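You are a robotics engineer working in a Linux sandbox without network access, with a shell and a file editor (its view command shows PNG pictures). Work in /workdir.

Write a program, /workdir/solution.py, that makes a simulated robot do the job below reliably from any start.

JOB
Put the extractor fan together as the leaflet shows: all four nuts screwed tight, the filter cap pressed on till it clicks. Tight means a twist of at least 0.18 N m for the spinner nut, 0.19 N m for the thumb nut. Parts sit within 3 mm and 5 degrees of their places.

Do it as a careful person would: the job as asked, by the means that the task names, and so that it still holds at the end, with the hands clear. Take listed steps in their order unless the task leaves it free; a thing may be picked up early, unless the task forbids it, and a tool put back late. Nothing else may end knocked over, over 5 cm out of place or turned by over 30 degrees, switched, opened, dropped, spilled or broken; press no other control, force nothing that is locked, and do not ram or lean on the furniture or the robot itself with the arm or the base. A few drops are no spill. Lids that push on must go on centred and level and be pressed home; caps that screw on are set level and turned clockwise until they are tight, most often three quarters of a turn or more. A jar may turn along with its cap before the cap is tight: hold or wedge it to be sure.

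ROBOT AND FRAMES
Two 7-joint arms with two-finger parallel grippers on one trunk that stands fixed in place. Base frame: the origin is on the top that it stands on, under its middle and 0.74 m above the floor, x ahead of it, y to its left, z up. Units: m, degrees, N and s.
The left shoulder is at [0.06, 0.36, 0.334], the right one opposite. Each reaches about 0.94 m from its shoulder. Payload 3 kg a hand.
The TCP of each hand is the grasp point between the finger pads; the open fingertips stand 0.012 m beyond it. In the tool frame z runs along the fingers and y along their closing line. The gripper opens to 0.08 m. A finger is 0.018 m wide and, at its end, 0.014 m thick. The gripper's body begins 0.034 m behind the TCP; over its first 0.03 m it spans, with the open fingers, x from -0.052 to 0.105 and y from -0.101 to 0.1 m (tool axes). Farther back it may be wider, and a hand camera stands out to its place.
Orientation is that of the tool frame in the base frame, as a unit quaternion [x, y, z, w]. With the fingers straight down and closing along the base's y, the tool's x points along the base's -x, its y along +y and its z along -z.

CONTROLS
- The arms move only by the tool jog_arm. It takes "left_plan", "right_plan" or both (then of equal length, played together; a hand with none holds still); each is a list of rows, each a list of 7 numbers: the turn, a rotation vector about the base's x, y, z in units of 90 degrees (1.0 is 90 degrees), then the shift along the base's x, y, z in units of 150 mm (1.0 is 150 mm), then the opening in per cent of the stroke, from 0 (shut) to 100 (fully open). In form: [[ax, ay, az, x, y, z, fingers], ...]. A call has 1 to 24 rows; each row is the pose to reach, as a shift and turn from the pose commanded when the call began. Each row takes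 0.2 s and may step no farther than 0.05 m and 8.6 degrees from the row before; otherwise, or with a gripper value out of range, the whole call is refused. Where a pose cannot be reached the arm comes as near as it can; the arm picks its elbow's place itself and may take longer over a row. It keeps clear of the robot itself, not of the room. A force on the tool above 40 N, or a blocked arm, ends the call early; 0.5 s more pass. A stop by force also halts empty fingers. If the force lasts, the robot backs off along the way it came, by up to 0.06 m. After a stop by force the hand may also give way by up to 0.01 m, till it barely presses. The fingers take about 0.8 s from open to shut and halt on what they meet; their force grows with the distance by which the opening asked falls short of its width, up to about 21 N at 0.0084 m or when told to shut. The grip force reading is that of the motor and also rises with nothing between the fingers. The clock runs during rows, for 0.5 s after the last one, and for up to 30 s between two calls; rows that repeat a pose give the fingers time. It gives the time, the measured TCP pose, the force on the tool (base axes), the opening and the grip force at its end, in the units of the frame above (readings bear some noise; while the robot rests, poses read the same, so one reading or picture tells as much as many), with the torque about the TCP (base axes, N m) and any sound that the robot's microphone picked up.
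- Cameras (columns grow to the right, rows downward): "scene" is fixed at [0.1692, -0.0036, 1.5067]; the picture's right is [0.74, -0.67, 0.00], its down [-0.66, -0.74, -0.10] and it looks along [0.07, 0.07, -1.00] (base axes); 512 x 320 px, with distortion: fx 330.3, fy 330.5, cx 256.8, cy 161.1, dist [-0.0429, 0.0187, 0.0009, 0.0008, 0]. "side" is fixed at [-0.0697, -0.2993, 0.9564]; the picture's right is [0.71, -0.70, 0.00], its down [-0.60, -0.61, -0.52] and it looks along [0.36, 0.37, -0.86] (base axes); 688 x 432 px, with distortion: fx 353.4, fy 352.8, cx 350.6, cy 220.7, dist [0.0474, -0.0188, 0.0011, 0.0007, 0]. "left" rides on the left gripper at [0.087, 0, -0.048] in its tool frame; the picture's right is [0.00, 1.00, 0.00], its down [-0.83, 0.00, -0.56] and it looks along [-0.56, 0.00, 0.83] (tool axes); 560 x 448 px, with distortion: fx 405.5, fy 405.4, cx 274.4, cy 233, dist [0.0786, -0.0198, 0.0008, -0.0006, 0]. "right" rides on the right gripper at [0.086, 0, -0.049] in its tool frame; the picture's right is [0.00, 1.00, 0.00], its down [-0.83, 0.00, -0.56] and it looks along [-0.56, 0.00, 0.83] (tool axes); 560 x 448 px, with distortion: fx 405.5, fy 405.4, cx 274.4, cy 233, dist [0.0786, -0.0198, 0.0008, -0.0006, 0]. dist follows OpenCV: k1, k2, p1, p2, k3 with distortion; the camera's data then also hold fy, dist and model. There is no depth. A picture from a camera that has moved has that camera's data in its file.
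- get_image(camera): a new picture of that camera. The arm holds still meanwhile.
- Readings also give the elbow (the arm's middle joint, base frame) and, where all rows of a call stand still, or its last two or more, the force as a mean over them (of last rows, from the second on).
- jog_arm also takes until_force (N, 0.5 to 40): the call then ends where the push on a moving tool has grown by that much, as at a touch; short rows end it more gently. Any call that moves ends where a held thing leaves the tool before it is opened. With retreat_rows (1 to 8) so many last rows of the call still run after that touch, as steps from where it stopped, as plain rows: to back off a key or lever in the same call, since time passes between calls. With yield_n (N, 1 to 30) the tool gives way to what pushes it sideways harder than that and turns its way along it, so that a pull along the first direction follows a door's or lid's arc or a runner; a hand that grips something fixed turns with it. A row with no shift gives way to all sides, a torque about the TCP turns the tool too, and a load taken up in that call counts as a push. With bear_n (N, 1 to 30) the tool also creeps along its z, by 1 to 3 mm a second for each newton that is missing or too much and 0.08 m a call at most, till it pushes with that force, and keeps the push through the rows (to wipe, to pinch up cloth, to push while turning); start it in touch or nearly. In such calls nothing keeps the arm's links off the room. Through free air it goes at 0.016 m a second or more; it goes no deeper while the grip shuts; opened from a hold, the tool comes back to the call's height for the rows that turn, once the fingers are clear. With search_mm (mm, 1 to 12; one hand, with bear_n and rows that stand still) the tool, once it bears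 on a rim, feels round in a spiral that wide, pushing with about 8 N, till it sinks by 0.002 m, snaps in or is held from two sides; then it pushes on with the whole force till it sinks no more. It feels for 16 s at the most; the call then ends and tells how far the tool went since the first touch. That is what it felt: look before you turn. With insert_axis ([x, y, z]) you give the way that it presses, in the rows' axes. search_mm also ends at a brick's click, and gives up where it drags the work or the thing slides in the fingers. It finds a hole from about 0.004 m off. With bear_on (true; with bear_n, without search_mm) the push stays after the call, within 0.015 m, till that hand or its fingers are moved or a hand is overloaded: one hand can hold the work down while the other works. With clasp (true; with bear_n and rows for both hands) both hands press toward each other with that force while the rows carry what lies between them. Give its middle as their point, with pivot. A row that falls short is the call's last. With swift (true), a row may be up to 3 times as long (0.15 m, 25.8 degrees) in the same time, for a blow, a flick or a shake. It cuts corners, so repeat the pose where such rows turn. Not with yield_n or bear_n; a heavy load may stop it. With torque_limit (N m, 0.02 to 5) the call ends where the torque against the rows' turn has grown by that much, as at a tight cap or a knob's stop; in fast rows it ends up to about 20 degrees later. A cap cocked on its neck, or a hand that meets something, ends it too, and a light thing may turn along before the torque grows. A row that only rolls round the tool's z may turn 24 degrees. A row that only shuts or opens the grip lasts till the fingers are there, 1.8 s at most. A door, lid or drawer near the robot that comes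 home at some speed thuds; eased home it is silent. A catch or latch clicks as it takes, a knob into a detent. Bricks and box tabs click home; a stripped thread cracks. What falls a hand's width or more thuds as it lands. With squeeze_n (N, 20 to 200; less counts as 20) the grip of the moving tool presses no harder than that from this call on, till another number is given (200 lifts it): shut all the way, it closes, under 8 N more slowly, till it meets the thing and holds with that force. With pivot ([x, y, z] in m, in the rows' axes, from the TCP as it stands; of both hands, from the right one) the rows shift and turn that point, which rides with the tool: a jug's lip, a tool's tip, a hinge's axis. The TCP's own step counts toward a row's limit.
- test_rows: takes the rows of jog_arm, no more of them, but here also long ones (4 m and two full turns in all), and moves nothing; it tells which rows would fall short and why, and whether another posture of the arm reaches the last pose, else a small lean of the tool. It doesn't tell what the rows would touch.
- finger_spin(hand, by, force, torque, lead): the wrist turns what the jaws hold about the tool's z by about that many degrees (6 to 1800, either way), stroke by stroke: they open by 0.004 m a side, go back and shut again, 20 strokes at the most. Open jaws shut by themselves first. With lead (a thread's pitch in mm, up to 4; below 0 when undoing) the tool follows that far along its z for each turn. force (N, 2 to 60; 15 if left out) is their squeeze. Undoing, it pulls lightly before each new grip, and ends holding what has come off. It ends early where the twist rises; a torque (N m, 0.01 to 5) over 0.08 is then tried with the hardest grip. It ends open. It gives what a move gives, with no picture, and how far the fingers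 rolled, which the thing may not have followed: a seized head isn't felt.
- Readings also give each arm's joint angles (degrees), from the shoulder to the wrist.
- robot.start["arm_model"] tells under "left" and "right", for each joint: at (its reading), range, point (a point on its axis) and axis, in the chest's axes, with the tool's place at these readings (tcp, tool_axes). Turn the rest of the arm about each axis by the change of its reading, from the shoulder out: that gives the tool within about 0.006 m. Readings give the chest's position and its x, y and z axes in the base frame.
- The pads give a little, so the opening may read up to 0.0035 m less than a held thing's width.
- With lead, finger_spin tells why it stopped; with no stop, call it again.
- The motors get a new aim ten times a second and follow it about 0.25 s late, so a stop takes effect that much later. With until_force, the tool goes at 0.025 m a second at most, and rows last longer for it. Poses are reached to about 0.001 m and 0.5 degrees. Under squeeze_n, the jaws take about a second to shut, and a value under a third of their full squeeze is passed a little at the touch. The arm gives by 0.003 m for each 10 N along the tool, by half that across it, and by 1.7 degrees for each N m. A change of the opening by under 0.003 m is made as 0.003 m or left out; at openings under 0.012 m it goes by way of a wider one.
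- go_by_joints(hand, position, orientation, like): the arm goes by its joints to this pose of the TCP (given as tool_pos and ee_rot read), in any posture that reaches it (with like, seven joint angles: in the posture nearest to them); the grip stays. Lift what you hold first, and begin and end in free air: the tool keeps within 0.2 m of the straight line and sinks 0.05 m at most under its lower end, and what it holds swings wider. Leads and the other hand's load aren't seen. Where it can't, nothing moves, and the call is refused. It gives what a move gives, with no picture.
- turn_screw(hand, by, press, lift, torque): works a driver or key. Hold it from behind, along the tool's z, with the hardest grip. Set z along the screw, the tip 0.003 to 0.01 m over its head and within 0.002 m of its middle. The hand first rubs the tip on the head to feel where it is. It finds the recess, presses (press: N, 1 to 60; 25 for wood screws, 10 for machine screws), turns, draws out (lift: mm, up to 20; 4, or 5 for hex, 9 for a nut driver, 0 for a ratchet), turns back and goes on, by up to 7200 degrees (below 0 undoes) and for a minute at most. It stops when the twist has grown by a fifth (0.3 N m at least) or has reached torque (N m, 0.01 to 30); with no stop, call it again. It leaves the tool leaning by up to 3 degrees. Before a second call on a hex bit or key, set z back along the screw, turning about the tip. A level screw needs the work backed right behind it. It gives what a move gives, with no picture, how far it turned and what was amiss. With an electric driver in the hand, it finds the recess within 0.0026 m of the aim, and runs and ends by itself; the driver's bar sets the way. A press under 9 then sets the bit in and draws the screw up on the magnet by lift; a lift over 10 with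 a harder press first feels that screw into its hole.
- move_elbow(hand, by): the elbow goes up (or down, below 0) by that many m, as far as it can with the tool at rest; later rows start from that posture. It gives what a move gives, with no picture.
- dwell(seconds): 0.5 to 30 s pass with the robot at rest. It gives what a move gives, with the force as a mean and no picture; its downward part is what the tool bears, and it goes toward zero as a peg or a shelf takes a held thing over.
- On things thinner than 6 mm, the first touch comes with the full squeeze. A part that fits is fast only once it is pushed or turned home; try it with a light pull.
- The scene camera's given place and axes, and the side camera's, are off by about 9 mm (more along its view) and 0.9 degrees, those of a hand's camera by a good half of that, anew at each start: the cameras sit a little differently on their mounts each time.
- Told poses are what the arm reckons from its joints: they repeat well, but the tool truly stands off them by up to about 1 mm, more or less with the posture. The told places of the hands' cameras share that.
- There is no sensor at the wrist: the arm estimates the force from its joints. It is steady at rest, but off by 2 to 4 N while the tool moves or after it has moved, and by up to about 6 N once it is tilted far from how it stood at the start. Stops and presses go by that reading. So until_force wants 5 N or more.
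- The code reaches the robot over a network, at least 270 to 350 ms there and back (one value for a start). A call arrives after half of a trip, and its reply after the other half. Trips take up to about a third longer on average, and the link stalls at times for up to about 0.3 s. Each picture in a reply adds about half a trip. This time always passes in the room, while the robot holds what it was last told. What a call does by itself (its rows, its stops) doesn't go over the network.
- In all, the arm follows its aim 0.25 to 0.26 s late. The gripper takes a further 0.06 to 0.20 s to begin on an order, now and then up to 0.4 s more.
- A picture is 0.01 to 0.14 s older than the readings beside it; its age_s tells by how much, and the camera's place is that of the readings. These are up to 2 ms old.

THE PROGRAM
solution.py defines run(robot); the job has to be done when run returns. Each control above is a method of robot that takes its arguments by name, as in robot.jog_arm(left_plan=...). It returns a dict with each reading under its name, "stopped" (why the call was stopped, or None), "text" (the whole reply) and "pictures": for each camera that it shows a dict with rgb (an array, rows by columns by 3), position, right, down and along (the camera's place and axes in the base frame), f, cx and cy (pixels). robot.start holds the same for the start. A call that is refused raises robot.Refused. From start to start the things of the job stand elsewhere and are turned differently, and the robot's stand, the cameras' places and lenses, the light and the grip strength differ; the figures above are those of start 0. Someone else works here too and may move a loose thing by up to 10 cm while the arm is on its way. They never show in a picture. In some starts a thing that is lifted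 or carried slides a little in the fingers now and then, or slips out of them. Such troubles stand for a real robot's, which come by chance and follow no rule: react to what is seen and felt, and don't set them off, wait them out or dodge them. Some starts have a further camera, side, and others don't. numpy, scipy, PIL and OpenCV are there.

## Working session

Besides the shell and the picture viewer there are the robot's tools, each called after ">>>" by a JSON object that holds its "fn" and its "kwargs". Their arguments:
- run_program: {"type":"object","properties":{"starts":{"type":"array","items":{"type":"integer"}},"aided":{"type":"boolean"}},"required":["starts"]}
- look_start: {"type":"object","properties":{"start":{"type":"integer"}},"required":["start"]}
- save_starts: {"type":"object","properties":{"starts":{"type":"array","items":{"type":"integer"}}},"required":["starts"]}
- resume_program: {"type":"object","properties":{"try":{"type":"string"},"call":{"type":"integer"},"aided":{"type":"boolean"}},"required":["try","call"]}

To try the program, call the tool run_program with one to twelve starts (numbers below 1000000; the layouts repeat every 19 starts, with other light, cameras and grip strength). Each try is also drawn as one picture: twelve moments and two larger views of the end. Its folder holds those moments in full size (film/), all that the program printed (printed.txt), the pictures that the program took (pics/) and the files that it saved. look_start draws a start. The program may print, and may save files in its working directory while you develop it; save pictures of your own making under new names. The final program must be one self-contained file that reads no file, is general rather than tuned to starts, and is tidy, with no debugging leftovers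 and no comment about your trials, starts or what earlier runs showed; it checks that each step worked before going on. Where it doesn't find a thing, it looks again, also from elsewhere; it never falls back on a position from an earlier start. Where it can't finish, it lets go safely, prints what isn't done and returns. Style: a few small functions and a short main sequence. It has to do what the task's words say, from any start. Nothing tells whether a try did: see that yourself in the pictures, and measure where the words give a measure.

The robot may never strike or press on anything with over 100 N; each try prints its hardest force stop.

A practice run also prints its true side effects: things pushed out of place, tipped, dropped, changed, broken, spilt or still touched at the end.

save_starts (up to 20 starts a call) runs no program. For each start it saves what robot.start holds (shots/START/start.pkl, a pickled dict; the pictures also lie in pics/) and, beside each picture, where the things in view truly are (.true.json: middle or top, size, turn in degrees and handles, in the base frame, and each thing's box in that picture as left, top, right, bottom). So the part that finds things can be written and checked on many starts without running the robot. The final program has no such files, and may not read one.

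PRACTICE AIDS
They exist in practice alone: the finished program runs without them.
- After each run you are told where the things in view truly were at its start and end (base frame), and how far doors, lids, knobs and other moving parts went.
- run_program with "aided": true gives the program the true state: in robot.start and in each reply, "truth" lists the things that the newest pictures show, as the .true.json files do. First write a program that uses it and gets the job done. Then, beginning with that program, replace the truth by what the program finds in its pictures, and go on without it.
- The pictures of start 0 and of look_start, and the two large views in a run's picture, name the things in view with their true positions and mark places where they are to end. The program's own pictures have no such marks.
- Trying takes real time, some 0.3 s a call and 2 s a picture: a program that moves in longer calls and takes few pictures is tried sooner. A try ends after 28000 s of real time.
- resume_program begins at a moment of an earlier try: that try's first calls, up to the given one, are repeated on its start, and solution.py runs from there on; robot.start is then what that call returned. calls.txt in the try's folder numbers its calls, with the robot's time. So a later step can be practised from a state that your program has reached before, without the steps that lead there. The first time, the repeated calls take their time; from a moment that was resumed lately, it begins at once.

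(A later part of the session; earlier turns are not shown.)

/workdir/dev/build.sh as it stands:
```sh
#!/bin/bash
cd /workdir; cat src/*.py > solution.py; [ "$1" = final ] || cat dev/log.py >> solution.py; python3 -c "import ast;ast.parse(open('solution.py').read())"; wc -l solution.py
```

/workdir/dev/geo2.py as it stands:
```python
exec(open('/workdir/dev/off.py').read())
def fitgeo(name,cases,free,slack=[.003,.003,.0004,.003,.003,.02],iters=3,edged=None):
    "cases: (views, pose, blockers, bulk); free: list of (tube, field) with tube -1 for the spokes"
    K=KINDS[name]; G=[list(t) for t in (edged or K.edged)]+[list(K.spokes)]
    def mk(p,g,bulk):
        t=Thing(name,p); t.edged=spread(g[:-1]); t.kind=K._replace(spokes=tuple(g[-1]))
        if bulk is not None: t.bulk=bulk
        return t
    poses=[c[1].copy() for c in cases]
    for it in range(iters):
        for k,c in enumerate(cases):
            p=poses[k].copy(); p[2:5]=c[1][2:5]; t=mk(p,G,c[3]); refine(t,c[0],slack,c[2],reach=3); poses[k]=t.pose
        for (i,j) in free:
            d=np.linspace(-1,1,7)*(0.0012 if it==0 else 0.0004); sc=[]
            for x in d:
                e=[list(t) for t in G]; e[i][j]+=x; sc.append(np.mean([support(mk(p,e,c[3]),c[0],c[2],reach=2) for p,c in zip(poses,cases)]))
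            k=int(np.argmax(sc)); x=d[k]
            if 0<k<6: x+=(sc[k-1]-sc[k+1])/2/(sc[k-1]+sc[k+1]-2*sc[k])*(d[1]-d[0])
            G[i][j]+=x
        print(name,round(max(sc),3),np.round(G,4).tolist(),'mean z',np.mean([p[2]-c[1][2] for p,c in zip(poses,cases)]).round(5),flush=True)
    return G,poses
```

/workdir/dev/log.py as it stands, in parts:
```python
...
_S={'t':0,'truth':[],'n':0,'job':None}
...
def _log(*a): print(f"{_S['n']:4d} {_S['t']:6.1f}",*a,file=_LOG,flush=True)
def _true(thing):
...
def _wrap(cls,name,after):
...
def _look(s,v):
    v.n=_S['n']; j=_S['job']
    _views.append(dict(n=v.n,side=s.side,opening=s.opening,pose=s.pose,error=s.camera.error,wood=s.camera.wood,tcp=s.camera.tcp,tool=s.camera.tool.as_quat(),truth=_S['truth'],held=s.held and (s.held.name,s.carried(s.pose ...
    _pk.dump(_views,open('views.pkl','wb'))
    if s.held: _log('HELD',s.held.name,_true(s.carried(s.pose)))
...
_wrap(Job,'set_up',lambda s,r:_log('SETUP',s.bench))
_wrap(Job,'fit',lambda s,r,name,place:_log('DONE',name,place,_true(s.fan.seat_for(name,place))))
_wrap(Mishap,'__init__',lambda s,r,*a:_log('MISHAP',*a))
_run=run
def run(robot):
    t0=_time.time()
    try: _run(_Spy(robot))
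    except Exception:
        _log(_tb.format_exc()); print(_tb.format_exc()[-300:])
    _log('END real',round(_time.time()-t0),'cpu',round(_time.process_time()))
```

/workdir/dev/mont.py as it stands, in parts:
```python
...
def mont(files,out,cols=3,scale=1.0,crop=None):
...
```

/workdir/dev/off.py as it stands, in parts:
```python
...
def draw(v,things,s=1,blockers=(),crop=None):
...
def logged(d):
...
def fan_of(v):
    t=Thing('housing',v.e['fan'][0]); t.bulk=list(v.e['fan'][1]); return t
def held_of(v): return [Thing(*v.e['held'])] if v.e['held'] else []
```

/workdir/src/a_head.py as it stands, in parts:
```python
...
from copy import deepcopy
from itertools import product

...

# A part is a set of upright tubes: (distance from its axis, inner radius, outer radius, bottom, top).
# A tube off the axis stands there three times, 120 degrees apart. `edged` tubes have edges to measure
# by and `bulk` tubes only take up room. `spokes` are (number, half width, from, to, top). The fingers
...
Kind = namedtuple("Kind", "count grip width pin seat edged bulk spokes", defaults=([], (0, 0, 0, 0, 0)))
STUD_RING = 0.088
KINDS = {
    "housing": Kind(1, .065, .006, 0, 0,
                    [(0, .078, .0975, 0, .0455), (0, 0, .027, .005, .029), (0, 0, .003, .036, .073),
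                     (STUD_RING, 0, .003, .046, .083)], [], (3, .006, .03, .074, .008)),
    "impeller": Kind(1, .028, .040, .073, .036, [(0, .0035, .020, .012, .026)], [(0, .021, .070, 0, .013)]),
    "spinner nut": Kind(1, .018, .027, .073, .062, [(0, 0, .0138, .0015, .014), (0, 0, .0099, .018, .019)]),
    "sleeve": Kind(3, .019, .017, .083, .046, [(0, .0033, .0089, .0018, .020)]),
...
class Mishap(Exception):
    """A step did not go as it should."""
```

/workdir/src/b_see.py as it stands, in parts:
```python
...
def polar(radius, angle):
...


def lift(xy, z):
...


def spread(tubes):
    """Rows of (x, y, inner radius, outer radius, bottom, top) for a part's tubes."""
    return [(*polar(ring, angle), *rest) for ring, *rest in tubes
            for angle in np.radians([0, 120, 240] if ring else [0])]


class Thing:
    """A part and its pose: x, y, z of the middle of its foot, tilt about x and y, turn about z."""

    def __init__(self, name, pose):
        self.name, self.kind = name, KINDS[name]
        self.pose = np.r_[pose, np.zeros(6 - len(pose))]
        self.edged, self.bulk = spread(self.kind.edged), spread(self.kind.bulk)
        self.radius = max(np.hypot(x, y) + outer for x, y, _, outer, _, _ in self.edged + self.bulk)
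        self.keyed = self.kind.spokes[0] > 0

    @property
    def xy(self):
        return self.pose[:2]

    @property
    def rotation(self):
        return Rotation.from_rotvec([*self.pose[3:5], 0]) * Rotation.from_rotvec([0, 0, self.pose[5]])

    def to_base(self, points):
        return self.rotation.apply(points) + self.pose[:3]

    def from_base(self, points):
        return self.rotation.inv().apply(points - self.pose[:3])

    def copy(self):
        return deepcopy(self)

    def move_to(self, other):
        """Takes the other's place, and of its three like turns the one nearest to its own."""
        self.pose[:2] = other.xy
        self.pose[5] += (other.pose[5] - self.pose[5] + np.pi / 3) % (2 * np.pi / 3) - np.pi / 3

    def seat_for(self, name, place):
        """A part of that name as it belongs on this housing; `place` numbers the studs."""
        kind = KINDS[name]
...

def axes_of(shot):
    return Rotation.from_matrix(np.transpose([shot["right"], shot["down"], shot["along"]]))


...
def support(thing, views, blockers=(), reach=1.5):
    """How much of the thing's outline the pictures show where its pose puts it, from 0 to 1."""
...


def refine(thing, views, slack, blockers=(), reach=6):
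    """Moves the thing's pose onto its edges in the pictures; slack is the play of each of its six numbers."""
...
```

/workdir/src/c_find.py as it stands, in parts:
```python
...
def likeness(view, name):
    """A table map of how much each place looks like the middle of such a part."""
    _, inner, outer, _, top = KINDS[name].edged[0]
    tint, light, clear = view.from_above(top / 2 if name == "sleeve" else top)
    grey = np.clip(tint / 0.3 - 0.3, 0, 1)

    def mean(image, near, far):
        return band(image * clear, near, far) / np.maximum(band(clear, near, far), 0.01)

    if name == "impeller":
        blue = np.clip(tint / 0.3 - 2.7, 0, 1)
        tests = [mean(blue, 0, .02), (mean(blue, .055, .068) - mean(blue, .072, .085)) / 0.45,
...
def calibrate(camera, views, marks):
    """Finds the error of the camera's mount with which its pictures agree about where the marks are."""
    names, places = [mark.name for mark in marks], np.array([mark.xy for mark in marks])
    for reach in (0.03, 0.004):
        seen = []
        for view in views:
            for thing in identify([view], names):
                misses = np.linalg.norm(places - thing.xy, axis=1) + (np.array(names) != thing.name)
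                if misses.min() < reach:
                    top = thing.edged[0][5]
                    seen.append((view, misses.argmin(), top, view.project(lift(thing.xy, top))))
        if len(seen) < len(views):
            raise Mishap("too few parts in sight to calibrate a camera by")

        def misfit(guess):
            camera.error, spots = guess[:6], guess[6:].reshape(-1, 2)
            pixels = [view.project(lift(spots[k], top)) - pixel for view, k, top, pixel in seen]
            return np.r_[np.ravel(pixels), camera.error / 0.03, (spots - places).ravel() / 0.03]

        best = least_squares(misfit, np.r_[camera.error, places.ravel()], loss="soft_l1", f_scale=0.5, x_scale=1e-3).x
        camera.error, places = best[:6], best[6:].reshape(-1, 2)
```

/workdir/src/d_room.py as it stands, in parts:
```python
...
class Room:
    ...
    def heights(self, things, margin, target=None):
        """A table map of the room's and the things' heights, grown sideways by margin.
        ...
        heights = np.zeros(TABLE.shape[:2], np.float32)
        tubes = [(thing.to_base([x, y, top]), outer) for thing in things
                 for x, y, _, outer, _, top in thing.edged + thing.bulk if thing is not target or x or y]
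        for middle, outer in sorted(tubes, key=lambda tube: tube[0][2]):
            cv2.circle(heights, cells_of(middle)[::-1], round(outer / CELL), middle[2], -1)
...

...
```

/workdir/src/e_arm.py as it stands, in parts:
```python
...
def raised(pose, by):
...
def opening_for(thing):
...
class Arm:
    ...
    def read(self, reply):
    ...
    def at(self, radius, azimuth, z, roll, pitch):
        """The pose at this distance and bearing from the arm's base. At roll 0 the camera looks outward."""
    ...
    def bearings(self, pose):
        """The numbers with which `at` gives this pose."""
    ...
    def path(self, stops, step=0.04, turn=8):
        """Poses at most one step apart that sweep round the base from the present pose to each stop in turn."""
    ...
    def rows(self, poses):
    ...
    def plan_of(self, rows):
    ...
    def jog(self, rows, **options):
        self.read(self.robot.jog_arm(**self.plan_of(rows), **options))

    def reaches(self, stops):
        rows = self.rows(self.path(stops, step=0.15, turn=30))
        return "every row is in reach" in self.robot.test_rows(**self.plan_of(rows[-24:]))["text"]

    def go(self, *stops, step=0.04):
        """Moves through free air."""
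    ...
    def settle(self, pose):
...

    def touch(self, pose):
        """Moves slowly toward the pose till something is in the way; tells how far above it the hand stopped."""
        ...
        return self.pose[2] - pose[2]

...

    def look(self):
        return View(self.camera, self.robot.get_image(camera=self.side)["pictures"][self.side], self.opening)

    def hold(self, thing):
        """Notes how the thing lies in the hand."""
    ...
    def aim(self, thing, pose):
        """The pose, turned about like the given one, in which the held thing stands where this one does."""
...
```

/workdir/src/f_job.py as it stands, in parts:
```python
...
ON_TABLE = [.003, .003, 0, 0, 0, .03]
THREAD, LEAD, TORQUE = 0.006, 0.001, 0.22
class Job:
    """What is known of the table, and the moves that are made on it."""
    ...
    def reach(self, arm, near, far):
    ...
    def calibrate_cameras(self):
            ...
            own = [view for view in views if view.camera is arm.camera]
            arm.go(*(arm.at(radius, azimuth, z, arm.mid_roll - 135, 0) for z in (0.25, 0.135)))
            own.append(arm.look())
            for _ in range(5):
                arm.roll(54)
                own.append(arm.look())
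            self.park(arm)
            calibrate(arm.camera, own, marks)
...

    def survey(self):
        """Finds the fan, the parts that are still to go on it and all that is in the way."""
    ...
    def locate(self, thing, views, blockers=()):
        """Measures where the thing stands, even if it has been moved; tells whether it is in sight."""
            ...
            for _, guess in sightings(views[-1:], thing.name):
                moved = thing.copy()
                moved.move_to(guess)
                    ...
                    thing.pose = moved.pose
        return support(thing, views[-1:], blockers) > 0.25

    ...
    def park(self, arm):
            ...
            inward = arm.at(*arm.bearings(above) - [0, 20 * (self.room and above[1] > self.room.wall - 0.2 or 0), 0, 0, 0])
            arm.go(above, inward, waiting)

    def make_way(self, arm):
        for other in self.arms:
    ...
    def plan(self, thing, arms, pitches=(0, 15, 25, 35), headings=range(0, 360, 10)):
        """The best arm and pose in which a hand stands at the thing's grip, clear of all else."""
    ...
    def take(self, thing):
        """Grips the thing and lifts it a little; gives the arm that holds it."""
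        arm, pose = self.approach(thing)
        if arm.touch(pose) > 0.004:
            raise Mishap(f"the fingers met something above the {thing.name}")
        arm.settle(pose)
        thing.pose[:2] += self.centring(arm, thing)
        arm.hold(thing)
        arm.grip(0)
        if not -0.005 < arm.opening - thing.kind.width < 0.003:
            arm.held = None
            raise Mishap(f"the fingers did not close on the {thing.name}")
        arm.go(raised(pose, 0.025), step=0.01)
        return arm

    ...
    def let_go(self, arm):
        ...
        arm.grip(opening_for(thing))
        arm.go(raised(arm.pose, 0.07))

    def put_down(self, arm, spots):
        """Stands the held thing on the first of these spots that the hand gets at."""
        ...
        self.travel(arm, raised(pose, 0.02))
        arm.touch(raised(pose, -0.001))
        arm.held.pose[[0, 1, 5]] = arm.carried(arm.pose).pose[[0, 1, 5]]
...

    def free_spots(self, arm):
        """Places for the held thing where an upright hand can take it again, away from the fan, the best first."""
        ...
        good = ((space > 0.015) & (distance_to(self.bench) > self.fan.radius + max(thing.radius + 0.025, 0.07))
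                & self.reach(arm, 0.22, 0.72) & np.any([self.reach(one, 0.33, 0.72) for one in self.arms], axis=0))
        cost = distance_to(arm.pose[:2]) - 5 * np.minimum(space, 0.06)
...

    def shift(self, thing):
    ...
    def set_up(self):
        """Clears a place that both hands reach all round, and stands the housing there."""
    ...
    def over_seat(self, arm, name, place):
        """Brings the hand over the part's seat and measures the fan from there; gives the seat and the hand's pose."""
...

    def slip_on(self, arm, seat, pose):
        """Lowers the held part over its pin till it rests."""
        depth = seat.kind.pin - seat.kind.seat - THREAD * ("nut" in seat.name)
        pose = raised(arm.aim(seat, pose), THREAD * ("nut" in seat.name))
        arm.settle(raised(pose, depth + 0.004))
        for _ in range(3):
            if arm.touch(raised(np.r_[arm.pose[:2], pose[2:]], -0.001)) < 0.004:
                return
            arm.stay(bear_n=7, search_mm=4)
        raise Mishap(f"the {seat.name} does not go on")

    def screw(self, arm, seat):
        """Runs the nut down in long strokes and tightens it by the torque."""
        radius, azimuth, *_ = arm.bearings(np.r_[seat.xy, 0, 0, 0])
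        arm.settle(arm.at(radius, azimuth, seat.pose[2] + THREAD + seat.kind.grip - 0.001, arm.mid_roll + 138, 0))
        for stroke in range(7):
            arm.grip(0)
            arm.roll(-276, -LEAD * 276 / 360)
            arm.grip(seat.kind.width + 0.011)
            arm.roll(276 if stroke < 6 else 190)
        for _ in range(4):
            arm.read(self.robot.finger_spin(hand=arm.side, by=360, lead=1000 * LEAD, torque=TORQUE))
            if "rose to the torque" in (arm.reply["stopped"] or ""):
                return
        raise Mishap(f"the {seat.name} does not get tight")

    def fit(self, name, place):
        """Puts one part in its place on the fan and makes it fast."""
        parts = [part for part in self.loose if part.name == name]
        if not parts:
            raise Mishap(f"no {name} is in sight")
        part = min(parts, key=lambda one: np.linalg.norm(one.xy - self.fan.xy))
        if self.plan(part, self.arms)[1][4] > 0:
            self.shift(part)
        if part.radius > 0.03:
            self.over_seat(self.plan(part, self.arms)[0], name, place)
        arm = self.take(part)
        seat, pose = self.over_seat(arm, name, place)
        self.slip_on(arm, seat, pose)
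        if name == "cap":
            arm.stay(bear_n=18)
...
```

```bash
cd /workdir && python3 - <<'E'
s=open('/workdir/src/b_see.py').read()
a=s.index('def spread'); b=s.index('def axes_of')
s=s[:a]+'''def spread(tubes):
    return [Tube(*polar(ring, angle), *rest) for ring, *rest in tubes
            for angle in np.radians([0, 120, 240] if ring else [0])]


class Thing:
    """A part and its pose: x, y, z of the middle of its foot, tilt about x and y, turn about z."""

    def __init__(self, name, pose):
        self.name, self.kind = name, KINDS[name]
        self.pose = np.r_[pose, np.zeros(6 - len(pose))]
        self.edged = spread(self.kind.edged)
        self.tubes = self.edged + spread(self.kind.bulk)
        self.radius = max(np.hypot(tube.x, tube.y) + tube.outer for tube in self.tubes)
        self.keyed = self.kind.spokes[0] > 0

    @property
    def xy(self):
        return self.pose[:2]

    @property
    def rotation(self):
        return Rotation.from_rotvec([*self.pose[3:5], 0]) * Rotation.from_rotvec([0, 0, self.pose[5]])

    def to_base(self, points):
        return self.rotation.apply(points) + self.pose[:3]

    def from_base(self, points):
        return self.rotation.inv().apply(points - self.pose[:3])

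    def move_to(self, other):
        """Takes the other's place, and of its three like turns the one nearest to its own."""
        self.pose[:2] = other.xy
        self.pose[5] += (other.pose[5] - self.pose[5] + np.pi / 3) % (2 * np.pi / 3) - np.pi / 3

    def seat_for(self, name, place):
        """A part of that name as it belongs on this housing; `place` numbers the studs."""
        kind = KINDS[name]
        spot = polar(STUD_RING if kind.count == 3 else 0, np.radians(120 * place))
        return Thing(name, [*self.to_base([*spot, kind.seat]), 0, 0, self.pose[5]])

    def take_in(self, part):
        """Makes the room that the part takes up a piece of this thing."""
        x, y, z = self.from_base(part.pose[:3])
        self.tubes += [tube._replace(x=tube.x + x, y=tube.y + y, bottom=tube.bottom + z, top=tube.top + z)
                       for tube in part.tubes]

    def edges(self, eye):
        """Points and tangents, in the part's frame, of its rims, its spokes and its outline seen from eye."""
        eye = self.from_base(eye)
        points, tangents = [], []
        for x, y, inner, outer, bottom, top, bevel in self.edged:
            step = np.linalg.norm(eye - [x, y, top]) / 120
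            for radius, z in {(outer - bevel, top), (outer, top - bevel), (outer, bottom), (inner, top), (inner, bottom)}:
                angle = np.linspace(0, 2 * np.pi, min(int(2 * np.pi * radius / step), 150), endpoint=False)
                points.append(lift([x, y] + polar(radius, angle), z))
                tangents.append(lift(polar(1, angle + np.pi / 2), 0))
            distance = np.hypot(eye[0] - x, eye[1] - y)
            if distance > outer:
                z = np.arange(bottom + step, top - bevel - step / 2, step / 2)
                for side in (-1, 1):
                    angle = np.arctan2(eye[1] - y, eye[0] - x) + side * np.arccos(outer / distance)
                    points.append(lift([x, y] + polar(outer, angle + 0 * z), z))
                    tangents.append(np.tile([0, 0, 1], (len(z), 1)))
        number, half, start, end, top = self.kind.spokes
        for angle, side in product(np.linspace(0, 2 * np.pi, number, endpoint=False), (-half, half)):
            points.append(lift(polar(np.linspace(start, end, 16), angle) + polar(side, angle + np.pi / 2), top))
            tangents.append(lift(polar(np.ones(16), angle), 0))
        return np.vstack(points), np.vstack(tangents)

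    def hides(self, points, eye):
        """Which of these points (base frame) lie behind this part."""
        points, eye = self.from_base(points), self.from_base(eye)
        hidden = np.zeros(len(points), bool)
        for x, y, inner, outer, bottom, top, bevel in self.tubes:
            heights = np.linspace(bottom, top, 2 + int(1.5 * (top - bottom) / (outer - inner)))[:, None]
            share = (heights - points[:, 2]) / (eye[2] - points[:, 2])
            rho = np.linalg.norm(points[:, :2] + share[..., None] * (eye - points)[:, :2] - [x, y], axis=-1)
            within = (rho < outer - bevel * (heights == top) - 0.0002) & ((rho > inner + 0.0002) | (inner == 0))
            hidden |= (within & (share > 0.002)).any(0)
        return hidden


'''+s[b:]
open('/workdir/src/b_see.py','w').write(s)
s=open('/workdir/src/a_head.py').read()
s=s.replace('STUD_RING = 0.088','Tube = namedtuple("Tube", "x y inner outer bottom top bevel", defaults=[0])\nSTUD_RING = 0.088')
s=s.replace('''[(0, .078, .0975, 0, .0455), (0, 0, .027, .005, .029), (0, 0, .003, .036, .073),
                     (STUD_RING, 0, .003, .046, .083)], [], (3, .006, .03, .074, .008))''','''[(0, .078, .098, 0, .046, .0012), (0, 0, .028, .002, .029, .001), (0, 0, .009, .030, .0356),
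                     (0, 0, .003, .036, .073), (STUD_RING, 0, .003, .046, .082)], [], (3, .006, .03, .074, .01))''')
s=s.replace("bottom, top).\n","bottom, top, bevel).\n")
open('/workdir/src/a_head.py','w').write(s)
s=open('/workdir/src/c_find.py').read()
s=s.replace("_, inner, outer, _, top = KINDS[name].edged[0]","_, _, outer, _, top, *_ = KINDS[name].edged[0]").replace("thing.edged[0][5]","thing.edged[0].top")
open('/workdir/src/c_find.py','w').write(s)
s=open('/workdir/src/d_room.py').read()
s=s.replace('''        tubes = [(thing.to_base([x, y, top]), outer) for thing in things
                 for x, y, _, outer, _, top in thing.edged + thing.bulk if thing is not target or x or y]
''','''        tubes = [(thing.to_base([tube.x, tube.y, tube.top]), tube.outer) for thing in things
                 for tube in thing.tubes if thing is not target or tube.x or tube.y]
''')
open('/workdir/src/d_room.py','w').write(s)

s=open('/workdir/src/e_arm.py').read()
s=s.replace('''        self.read(self.robot.jog_arm(**self.plan_of(rows), **options))
''','''        self.read(self.robot.jog_arm(**self.plan_of(rows), **options))
        if self.held and self.opening < self.held.kind.width / 2:
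            lost, self.held = self.held, None
            raise Mishap(f"the {lost.name} slipped out of the fingers")
''')
a=s.index('    def touch('); b=s.index('    def look(')
s=s[:a]+'''    def straighten(self):
        """Brings an elbow that has drifted to one side back over the line from the base to the hand."""
        joints = self.reply[self.side + "_joint angles"]
        if abs(joints[2]) > 25:
            _, azimuth, _, roll, _ = self.bearings(self.pose) * -np.sign(self.base[1])
            self.read(self.robot.go_by_joints(hand=self.side, position=self.pose[:3].tolist(),
                                              orientation=self.rotation.as_quat().tolist(),
                                              like=[azimuth, 10, 0, joints[3], 0, joints[5], -roll]))

    def lower(self, z):
        """Goes slowly down toward height z; tells whether something stopped the hand."""
        self.jog(self.rows(self.path([raised(self.pose, z - self.pose[2])], step=0.005)), until_force=8)
        return bool(self.reply["stopped"])

    def stay(self, **options):
        self.jog(np.zeros((2, 6)), **options)

    def grip(self, opening):
        self.asked = opening
        self.jog(np.zeros((1, 6)))

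    def stroke(self, opening, degrees, rise=0.0):
        """Sets the fingers, then turns the hand about its upright axis."""
        self.asked = opening
        self.jog(np.linspace(0, [0, 0, degrees / 90, 0, 0, rise / 0.15], int(abs(degrees) / 23.5) + 2))

'''+s[b:]
open('/workdir/src/e_arm.py','w').write(s)

s=open('/workdir/src/f_job.py').read()
s=s.replace('''            arm.go(*(arm.at(radius, azimuth, z, arm.mid_roll - 135, 0) for z in (0.25, 0.135)))
            own.append(arm.look())
            for _ in range(5):
                arm.roll(54)
                own.append(arm.look())
''','''            arm.go(arm.at(radius, azimuth, 0.25, arm.mid_roll - 135, 0))
            for roll in range(-135, 136, 54):
                arm.go(arm.at(radius, azimuth, 0.135, arm.mid_roll + roll, 0))
                arm.straighten()
                own.append(arm.look())
''')
s=s.replace("moved = thing.copy()","moved = deepcopy(thing)")
s=s.replace("return support(thing, views[-1:], blockers) > 0.25","return support(thing, views[-1:], blockers) > 0.2")
s=s.replace('''            arm.go(above, inward, waiting)
''','''            arm.go(above, inward, waiting)
            arm.straighten()
''')
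s=s.replace("        if arm.touch(pose) > 0.004:\n","        arm.lower(pose[2])\n        if arm.pose[2] > pose[2] + 0.004:\n")
s=s.replace('''        arm.hold(thing)
        arm.grip(0)
        if not -0.005 < arm.opening - thing.kind.width < 0.003:
            arm.held = None
            raise Mishap(f"the fingers did not close on the {thing.name}")
''','''        arm.grip(0)
        if not -0.005 < arm.opening - thing.kind.width < 0.003:
            arm.grip(opening_for(thing))
            raise Mishap(f"the fingers did not close on the {thing.name}")
        arm.hold(thing)
''')
s=s.replace('''        arm.go(raised(arm.pose, 0.07))
''','''        arm.go(raised(arm.pose, 0.07))
        arm.straighten()
''')
s=s.replace("arm.touch(raised(pose, -0.001))","arm.lower(pose[2] - 0.001)")
s=s.replace("self.reach(arm, 0.22, 0.72)","self.reach(arm, 0.33 - arm.pose[4] / 300, 0.72)")
a=s.index('    def slip_on(')
s=s[:a]+'''    def slip_on(self, arm, seat, pose):
        """Lowers the held part over its pin till it rests, feeling for the pin if it stands on the tip."""
        pose = arm.aim(seat, pose)
        rest = pose[2] + THREAD * ("nut" in seat.name)
        arm.settle(raised(pose, seat.kind.pin - seat.kind.seat + 0.004))
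        for _ in range(3):
            if not arm.lower(rest - 0.006):
                raise Mishap(f"the {seat.name} found nothing to rest on")
            if arm.pose[2] < rest + 0.003:
                return
            arm.stay(bear_n=7, search_mm=4)
        raise Mishap(f"the {seat.name} does not go on")

    def bring(self, name, place):
        """Fetches a loose part of that name and sets it on its pin; gives the arm that did it."""
        parts = [part for part in self.loose if part.name == name]
        if not parts:
            raise Mishap(f"no {name} is in sight")
        part = min(parts, key=lambda one: np.linalg.norm(one.xy - self.fan.xy))
        if self.plan(part, self.arms)[1][4] > 0:
            self.shift(part)
        arm = self.take(part)
        self.slip_on(arm, *self.over_seat(arm, name, place))
        if name == "cap":
            arm.stay(bear_n=18)
        self.loose.remove(part)
        self.let_go(arm)
        return arm

    def inspect(self, arm, name, place):
        """How far above its seat a picture shows such a part on its pin; None if it shows none there."""
        views = [arm.look()]
        self.locate(self.fan, views, [self.fan.seat_for(name, place)])
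        seat = self.fan.seat_for(name, place)
        guesses = [Thing(name, seat.pose + [0, 0, rise, 0, 0, 0])
                   for rise in np.arange(0, seat.kind.pin - seat.kind.seat + 0.002, 0.003)]
        scores = [refine(guess, views, [.0002, .0002, .003, 0, 0, .003], [self.fan], reach=4) for guess in guesses]
        return guesses[np.argmax(scores)].pose[2] - seat.pose[2] if max(scores) > 0.25 else None

    def screw(self, arm, seat, rise):
        """Runs the nut down in long strokes and tightens it by the torque."""
        radius, azimuth, *_ = arm.bearings(np.r_[seat.xy, 0, 0, 0])
        rise, loose, advance = np.clip(rise, 0, THREAD), seat.kind.width + 0.011, LEAD * 276 / 360
        pose = arm.at(radius, azimuth, seat.pose[2] + rise + seat.kind.grip - 0.001, arm.mid_roll + 138, 0)
        arm.go(raised(pose, 0.04))
        arm.straighten()
        arm.settle(pose)
        for _ in range(min(round((rise - 0.0008) / advance), 7)):
            arm.stroke(0, -276, -advance)
            arm.stroke(loose, 276)
        arm.stroke(loose, -130)
        arm.stroke(0, 45)
        for _ in range(3):
            arm.read(self.robot.finger_spin(hand=arm.side, by=400, lead=1000 * LEAD, torque=TORQUE))
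            if tight := "rose to the torque" in (arm.reply["stopped"] or ""):
                break
        arm.held = seat
        self.let_go(arm)
        if not tight:
            raise Mishap(f"the {seat.name} does not get tight")

    def fit(self, name, place, again):
        """Puts one part in its place on the fan and makes it fast. An earlier attempt may have got part way."""
        rise = None
        if again:
            arm = min(self.arms, key=lambda one: abs(np.linalg.norm(one.base - self.fan.seat_for(name, place).xy) - 0.5))
            arm.asked = 0.08
            self.over_seat(arm, name, place)
            rise = self.inspect(arm, name, place)
        if rise is None:
            arm = self.bring(name, place)
            rise = self.inspect(arm, name, place)
        if rise is not None and "nut" in name:
            self.screw(arm, self.fan.seat_for(name, place), rise)
            rise = self.inspect(arm, name, place)
        if rise is None or rise > 0.0025:
            raise Mishap(f"the {name} is not seen in its place")
        self.fan.take_in(self.fan.seat_for(name, place))
        self.wanted.remove(name)

    def free_hands(self):
        """Puts down whatever a hand holds."""
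        for arm in self.arms:
            if arm.held:
                arm.go(raised(arm.pose, 0.05))
                self.put_down(arm, self.free_spots(arm))


def attempt(job, step):
    """Does the step; after a mishap it frees the hands, looks at the table afresh and tries again."""
    for count in range(5):
        try:
            if count:
                job.free_hands()
                job.survey()
            return step(count > 0)
        except (Mishap, job.robot.Refused) as trouble:
            print("Trying again:", trouble)
    raise Mishap("five attempts failed")


def run(robot):
    job = Job(robot)
    try:
        attempt(job, lambda again: again or job.survey())
        attempt(job, lambda again: job.set_up())
        for name, kind in list(KINDS.items())[1:]:
            for place in range(kind.count):
                attempt(job, partial(job.fit, name, place))
    finally:
        for arm in job.arms:
            job.park(arm)
'''
open('/workdir/src/f_job.py','w').write(s)
s=open('/workdir/src/a_head.py').read()
s=s.replace("from itertools","from functools import partial\nfrom itertools")
open('/workdir/src/a_head.py','w').write(s)
s=open('/workdir/dev/log.py').read()
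s=s.replace("list(j.fan.bulk)","[tuple(t) for t in j.fan.tubes]").replace("lambda s,r,name,place:_log('DONE'","lambda s,r,name,place,again:_log('DONE'")
s=s.replace("_wrap(Mishap","_wrap(Job,'inspect',lambda s,r,arm,name,place:_log('INSPECT',name,r and round(r*1000,1),round(support(Thing(name,s.fan.seat_for(name,place).pose+[0,0,r or 0,0,0,0]),[_S['v']],[s.fan]),2),_true(s.fan.seat_for(name,place))))\n_wrap(Mishap")
s=s.replace("v.n=_S['n'];","v.n=_S['n']; _S['v']=v;")
s=s.replace("print(_tb.format_exc()[-300:])","print(_tb.format_exc()[-100:])")
open('/workdir/dev/log.py','w').write(s)
s=open('/workdir/dev/off.py').read()
s=s.replace("t.bulk=list(v.e['fan'][1])","t.tubes=[Tube(*u) for u in v.e['fan'][1]]")
open('/workdir/dev/off.py','w').write(s)
s=open('/workdir/dev/geo2.py').read()
s=s.replace("        if bulk is not None: t.bulk=bulk\n","        t.tubes=t.edged+(spread(K.bulk) if bulk is None else bulk)\n").replace("np.round(G,4).tolist()","[np.round(g,4).tolist() for g in G]")
open('/workdir/dev/geo2.py','w').write(s)
E
cat > dev/t11.py <<'E'
exec(open('/workdir/dev/geo2.py').read())
A=logged('runs/017_start38'); B=logged('runs/017_start40'); D=logged('runs/017_start41')
C=[([V[a],V[b]],V[b].e['fan'][0],(),None) for V,a,b in ((A,66,68),(A,86,88),(B,50,52))]
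fitgeo('housing',C,[(0,1),(0,2),(0,3),(0,4),(0,5),(1,2),(1,3),(1,4),(1,5),(2,2),(2,4),(3,2),(3,4),(4,2),(4,4),(-1,1),(-1,4)],iters=2)
def near(v,name):
    P=[p for n,p in v.e['loose'] if n==name]; return min(P,key=lambda p:np.linalg.norm(p[:2]-v.tcp[:2]))
fitgeo('impeller',[([A[91],A[93]],near(A[93],'impeller'),(),None)],[(0,1),(0,2),(0,3),(0,4),(0,5)],edged=[(0,.0035,.02,.012,.026,.0005)],slack=[.003,.003,0,0,0,0])
fitgeo('spinner nut',[([A[121],A[123]],near(A[123],'spinner nut'),(),None)],[(0,2),(0,3),(0,4),(1,2),(1,4)],slack=[.003,.003,0,0,0,0])
ims=[]
for v,n in ((A[93],'impeller'),(A[123],'spinner nut'),(A[180],'sleeve'),(A[51],'thumb nut')):
    t=Thing(n,near(v,n)); refine(t,[v],ON_TABLE); ims.append(draw(v,[t],3,crop=170))
mont(ims,'tmp/a.png',4,0.9)
E
python3 dev/t11.py; bash dev/build.sh
```

```text
housing 0.759 [[0.0, 0.0781, 0.0978, 0.0003, 0.046, 0.0012], [0.0, 0.0, 0.028, 0.0016, 0.0291, 0.0002], [0.0, 0.0, 0.0089, 0.03, 0.0354], [0.0, 0.0, 0.0029, 0.036, 0.0731], [0.088, 0.0, 0.003, 0.046, 0.0819], [3.0, 0.0059, 0.03, 0.074, 0.0099]] mean z -0.00018
housing 0.778 [[0.0, 0.0781, 0.0978, 0.0004, 0.0461, 0.0012], [0.0, 0.0, 0.028, 0.0016, 0.0287, 0.0001], [0.0, 0.0, 0.0088, 0.03, 0.0353], [0.0, 0.0, 0.0029, 0.036, 0.0733], [0.088, 0.0, 0.003, 0.046, 0.0821], [3.0, 0.0059, 0.03, 0.074, 0.01]] mean z -0.0003
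impeller 0.676 [[0.0, 0.0034, 0.0199, 0.0108, 0.026, 0.0003], [0, 0, 0, 0, 0]] mean z -0.0
impeller 0.733 [[0.0, 0.0034, 0.0199, 0.0104, 0.0259, 0.0001], [0, 0, 0, 0, 0]] mean z -0.0
impeller 0.751 [[0.0, 0.0034, 0.0199, 0.01, 0.0258, 0.0], [0, 0, 0, 0, 0]] mean z -0.0
spinner nut 0.407 [[0.0, 0.0, 0.0138, 0.0014, 0.0143], [0.0, 0.0, 0.0098, 0.018, 0.0191], [0, 0, 0, 0, 0]] mean z 0.0
spinner nut 0.407 [[0.0, 0.0, 0.0138, 0.0014, 0.0144], [0.0, 0.0, 0.0098, 0.018, 0.0191], [0, 0, 0, 0, 0]] mean z 0.0
spinner nut 0.408 [[0.0, 0.0, 0.0138, 0.0015, 0.0144], [0.0, 0.0, 0.0098, 0.018, 0.0192], [0, 0, 0, 0, 0]] mean z 0.0
976 solution.py
```

View /workdir/tmp/a.png

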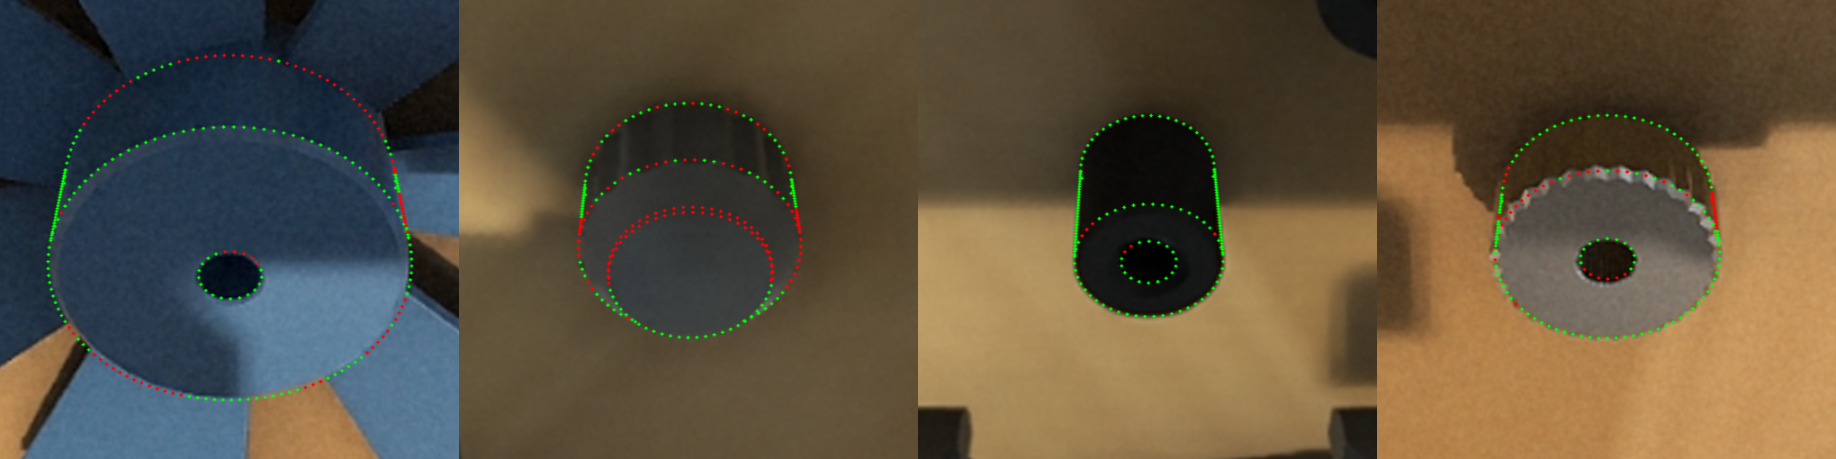

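```bash
cd /workdir && python3 - <<'E'
s=open('/workdir/src/a_head.py').read()
s=s.replace("(0, .078, .098, 0, .046, .0012), (0, 0, .028, .002, .029, .001), (0, 0, .009, .030, .0356)","(0, .078, .0978, 0, .046, .0012), (0, 0, .028, .002, .0286), (0, 0, .009, .030, .0355)")
s=s.replace("(0, .0035, .020, .012, .026)","(0, .0034, .020, .0105, .026)").replace("[(0, 0, .0138, .0015, .014), (0, 0, .0099, .018, .019)]","[(0, 0, .0139, .0015, .019, .0043)]")
open('/workdir/src/a_head.py','w').write(s)
s=open('/workdir/src/c_find.py').read()
s=s.replace('''top / 2 if name == "sleeve" else top''','''top * {"sleeve": 0.5, "spinner nut": 0.75}.get(name, 1)''')
open('/workdir/src/c_find.py','w').write(s)
E
bash dev/build.sh; cat > dev/sum.sh <<'E'
#!/bin/bash
# one line per run: time, parts done, mishaps
for d in /workdir/runs/$1_*; do echo "$(basename $d) done $(grep -c ' DONE' $d/log.txt) search $(grep -c search_mm $d/log.txt) $(grep END $d/log.txt | cut -c5-)"; grep MISHAP $d/log.txt | cut -c1-110 | sed 's/MISHAP//' | uniq -f2 | head -${2:-6}; grep -E '^[A-Za-z.<]*Error' $d/log.txt; done
E
```

```text
976 solution.py
```

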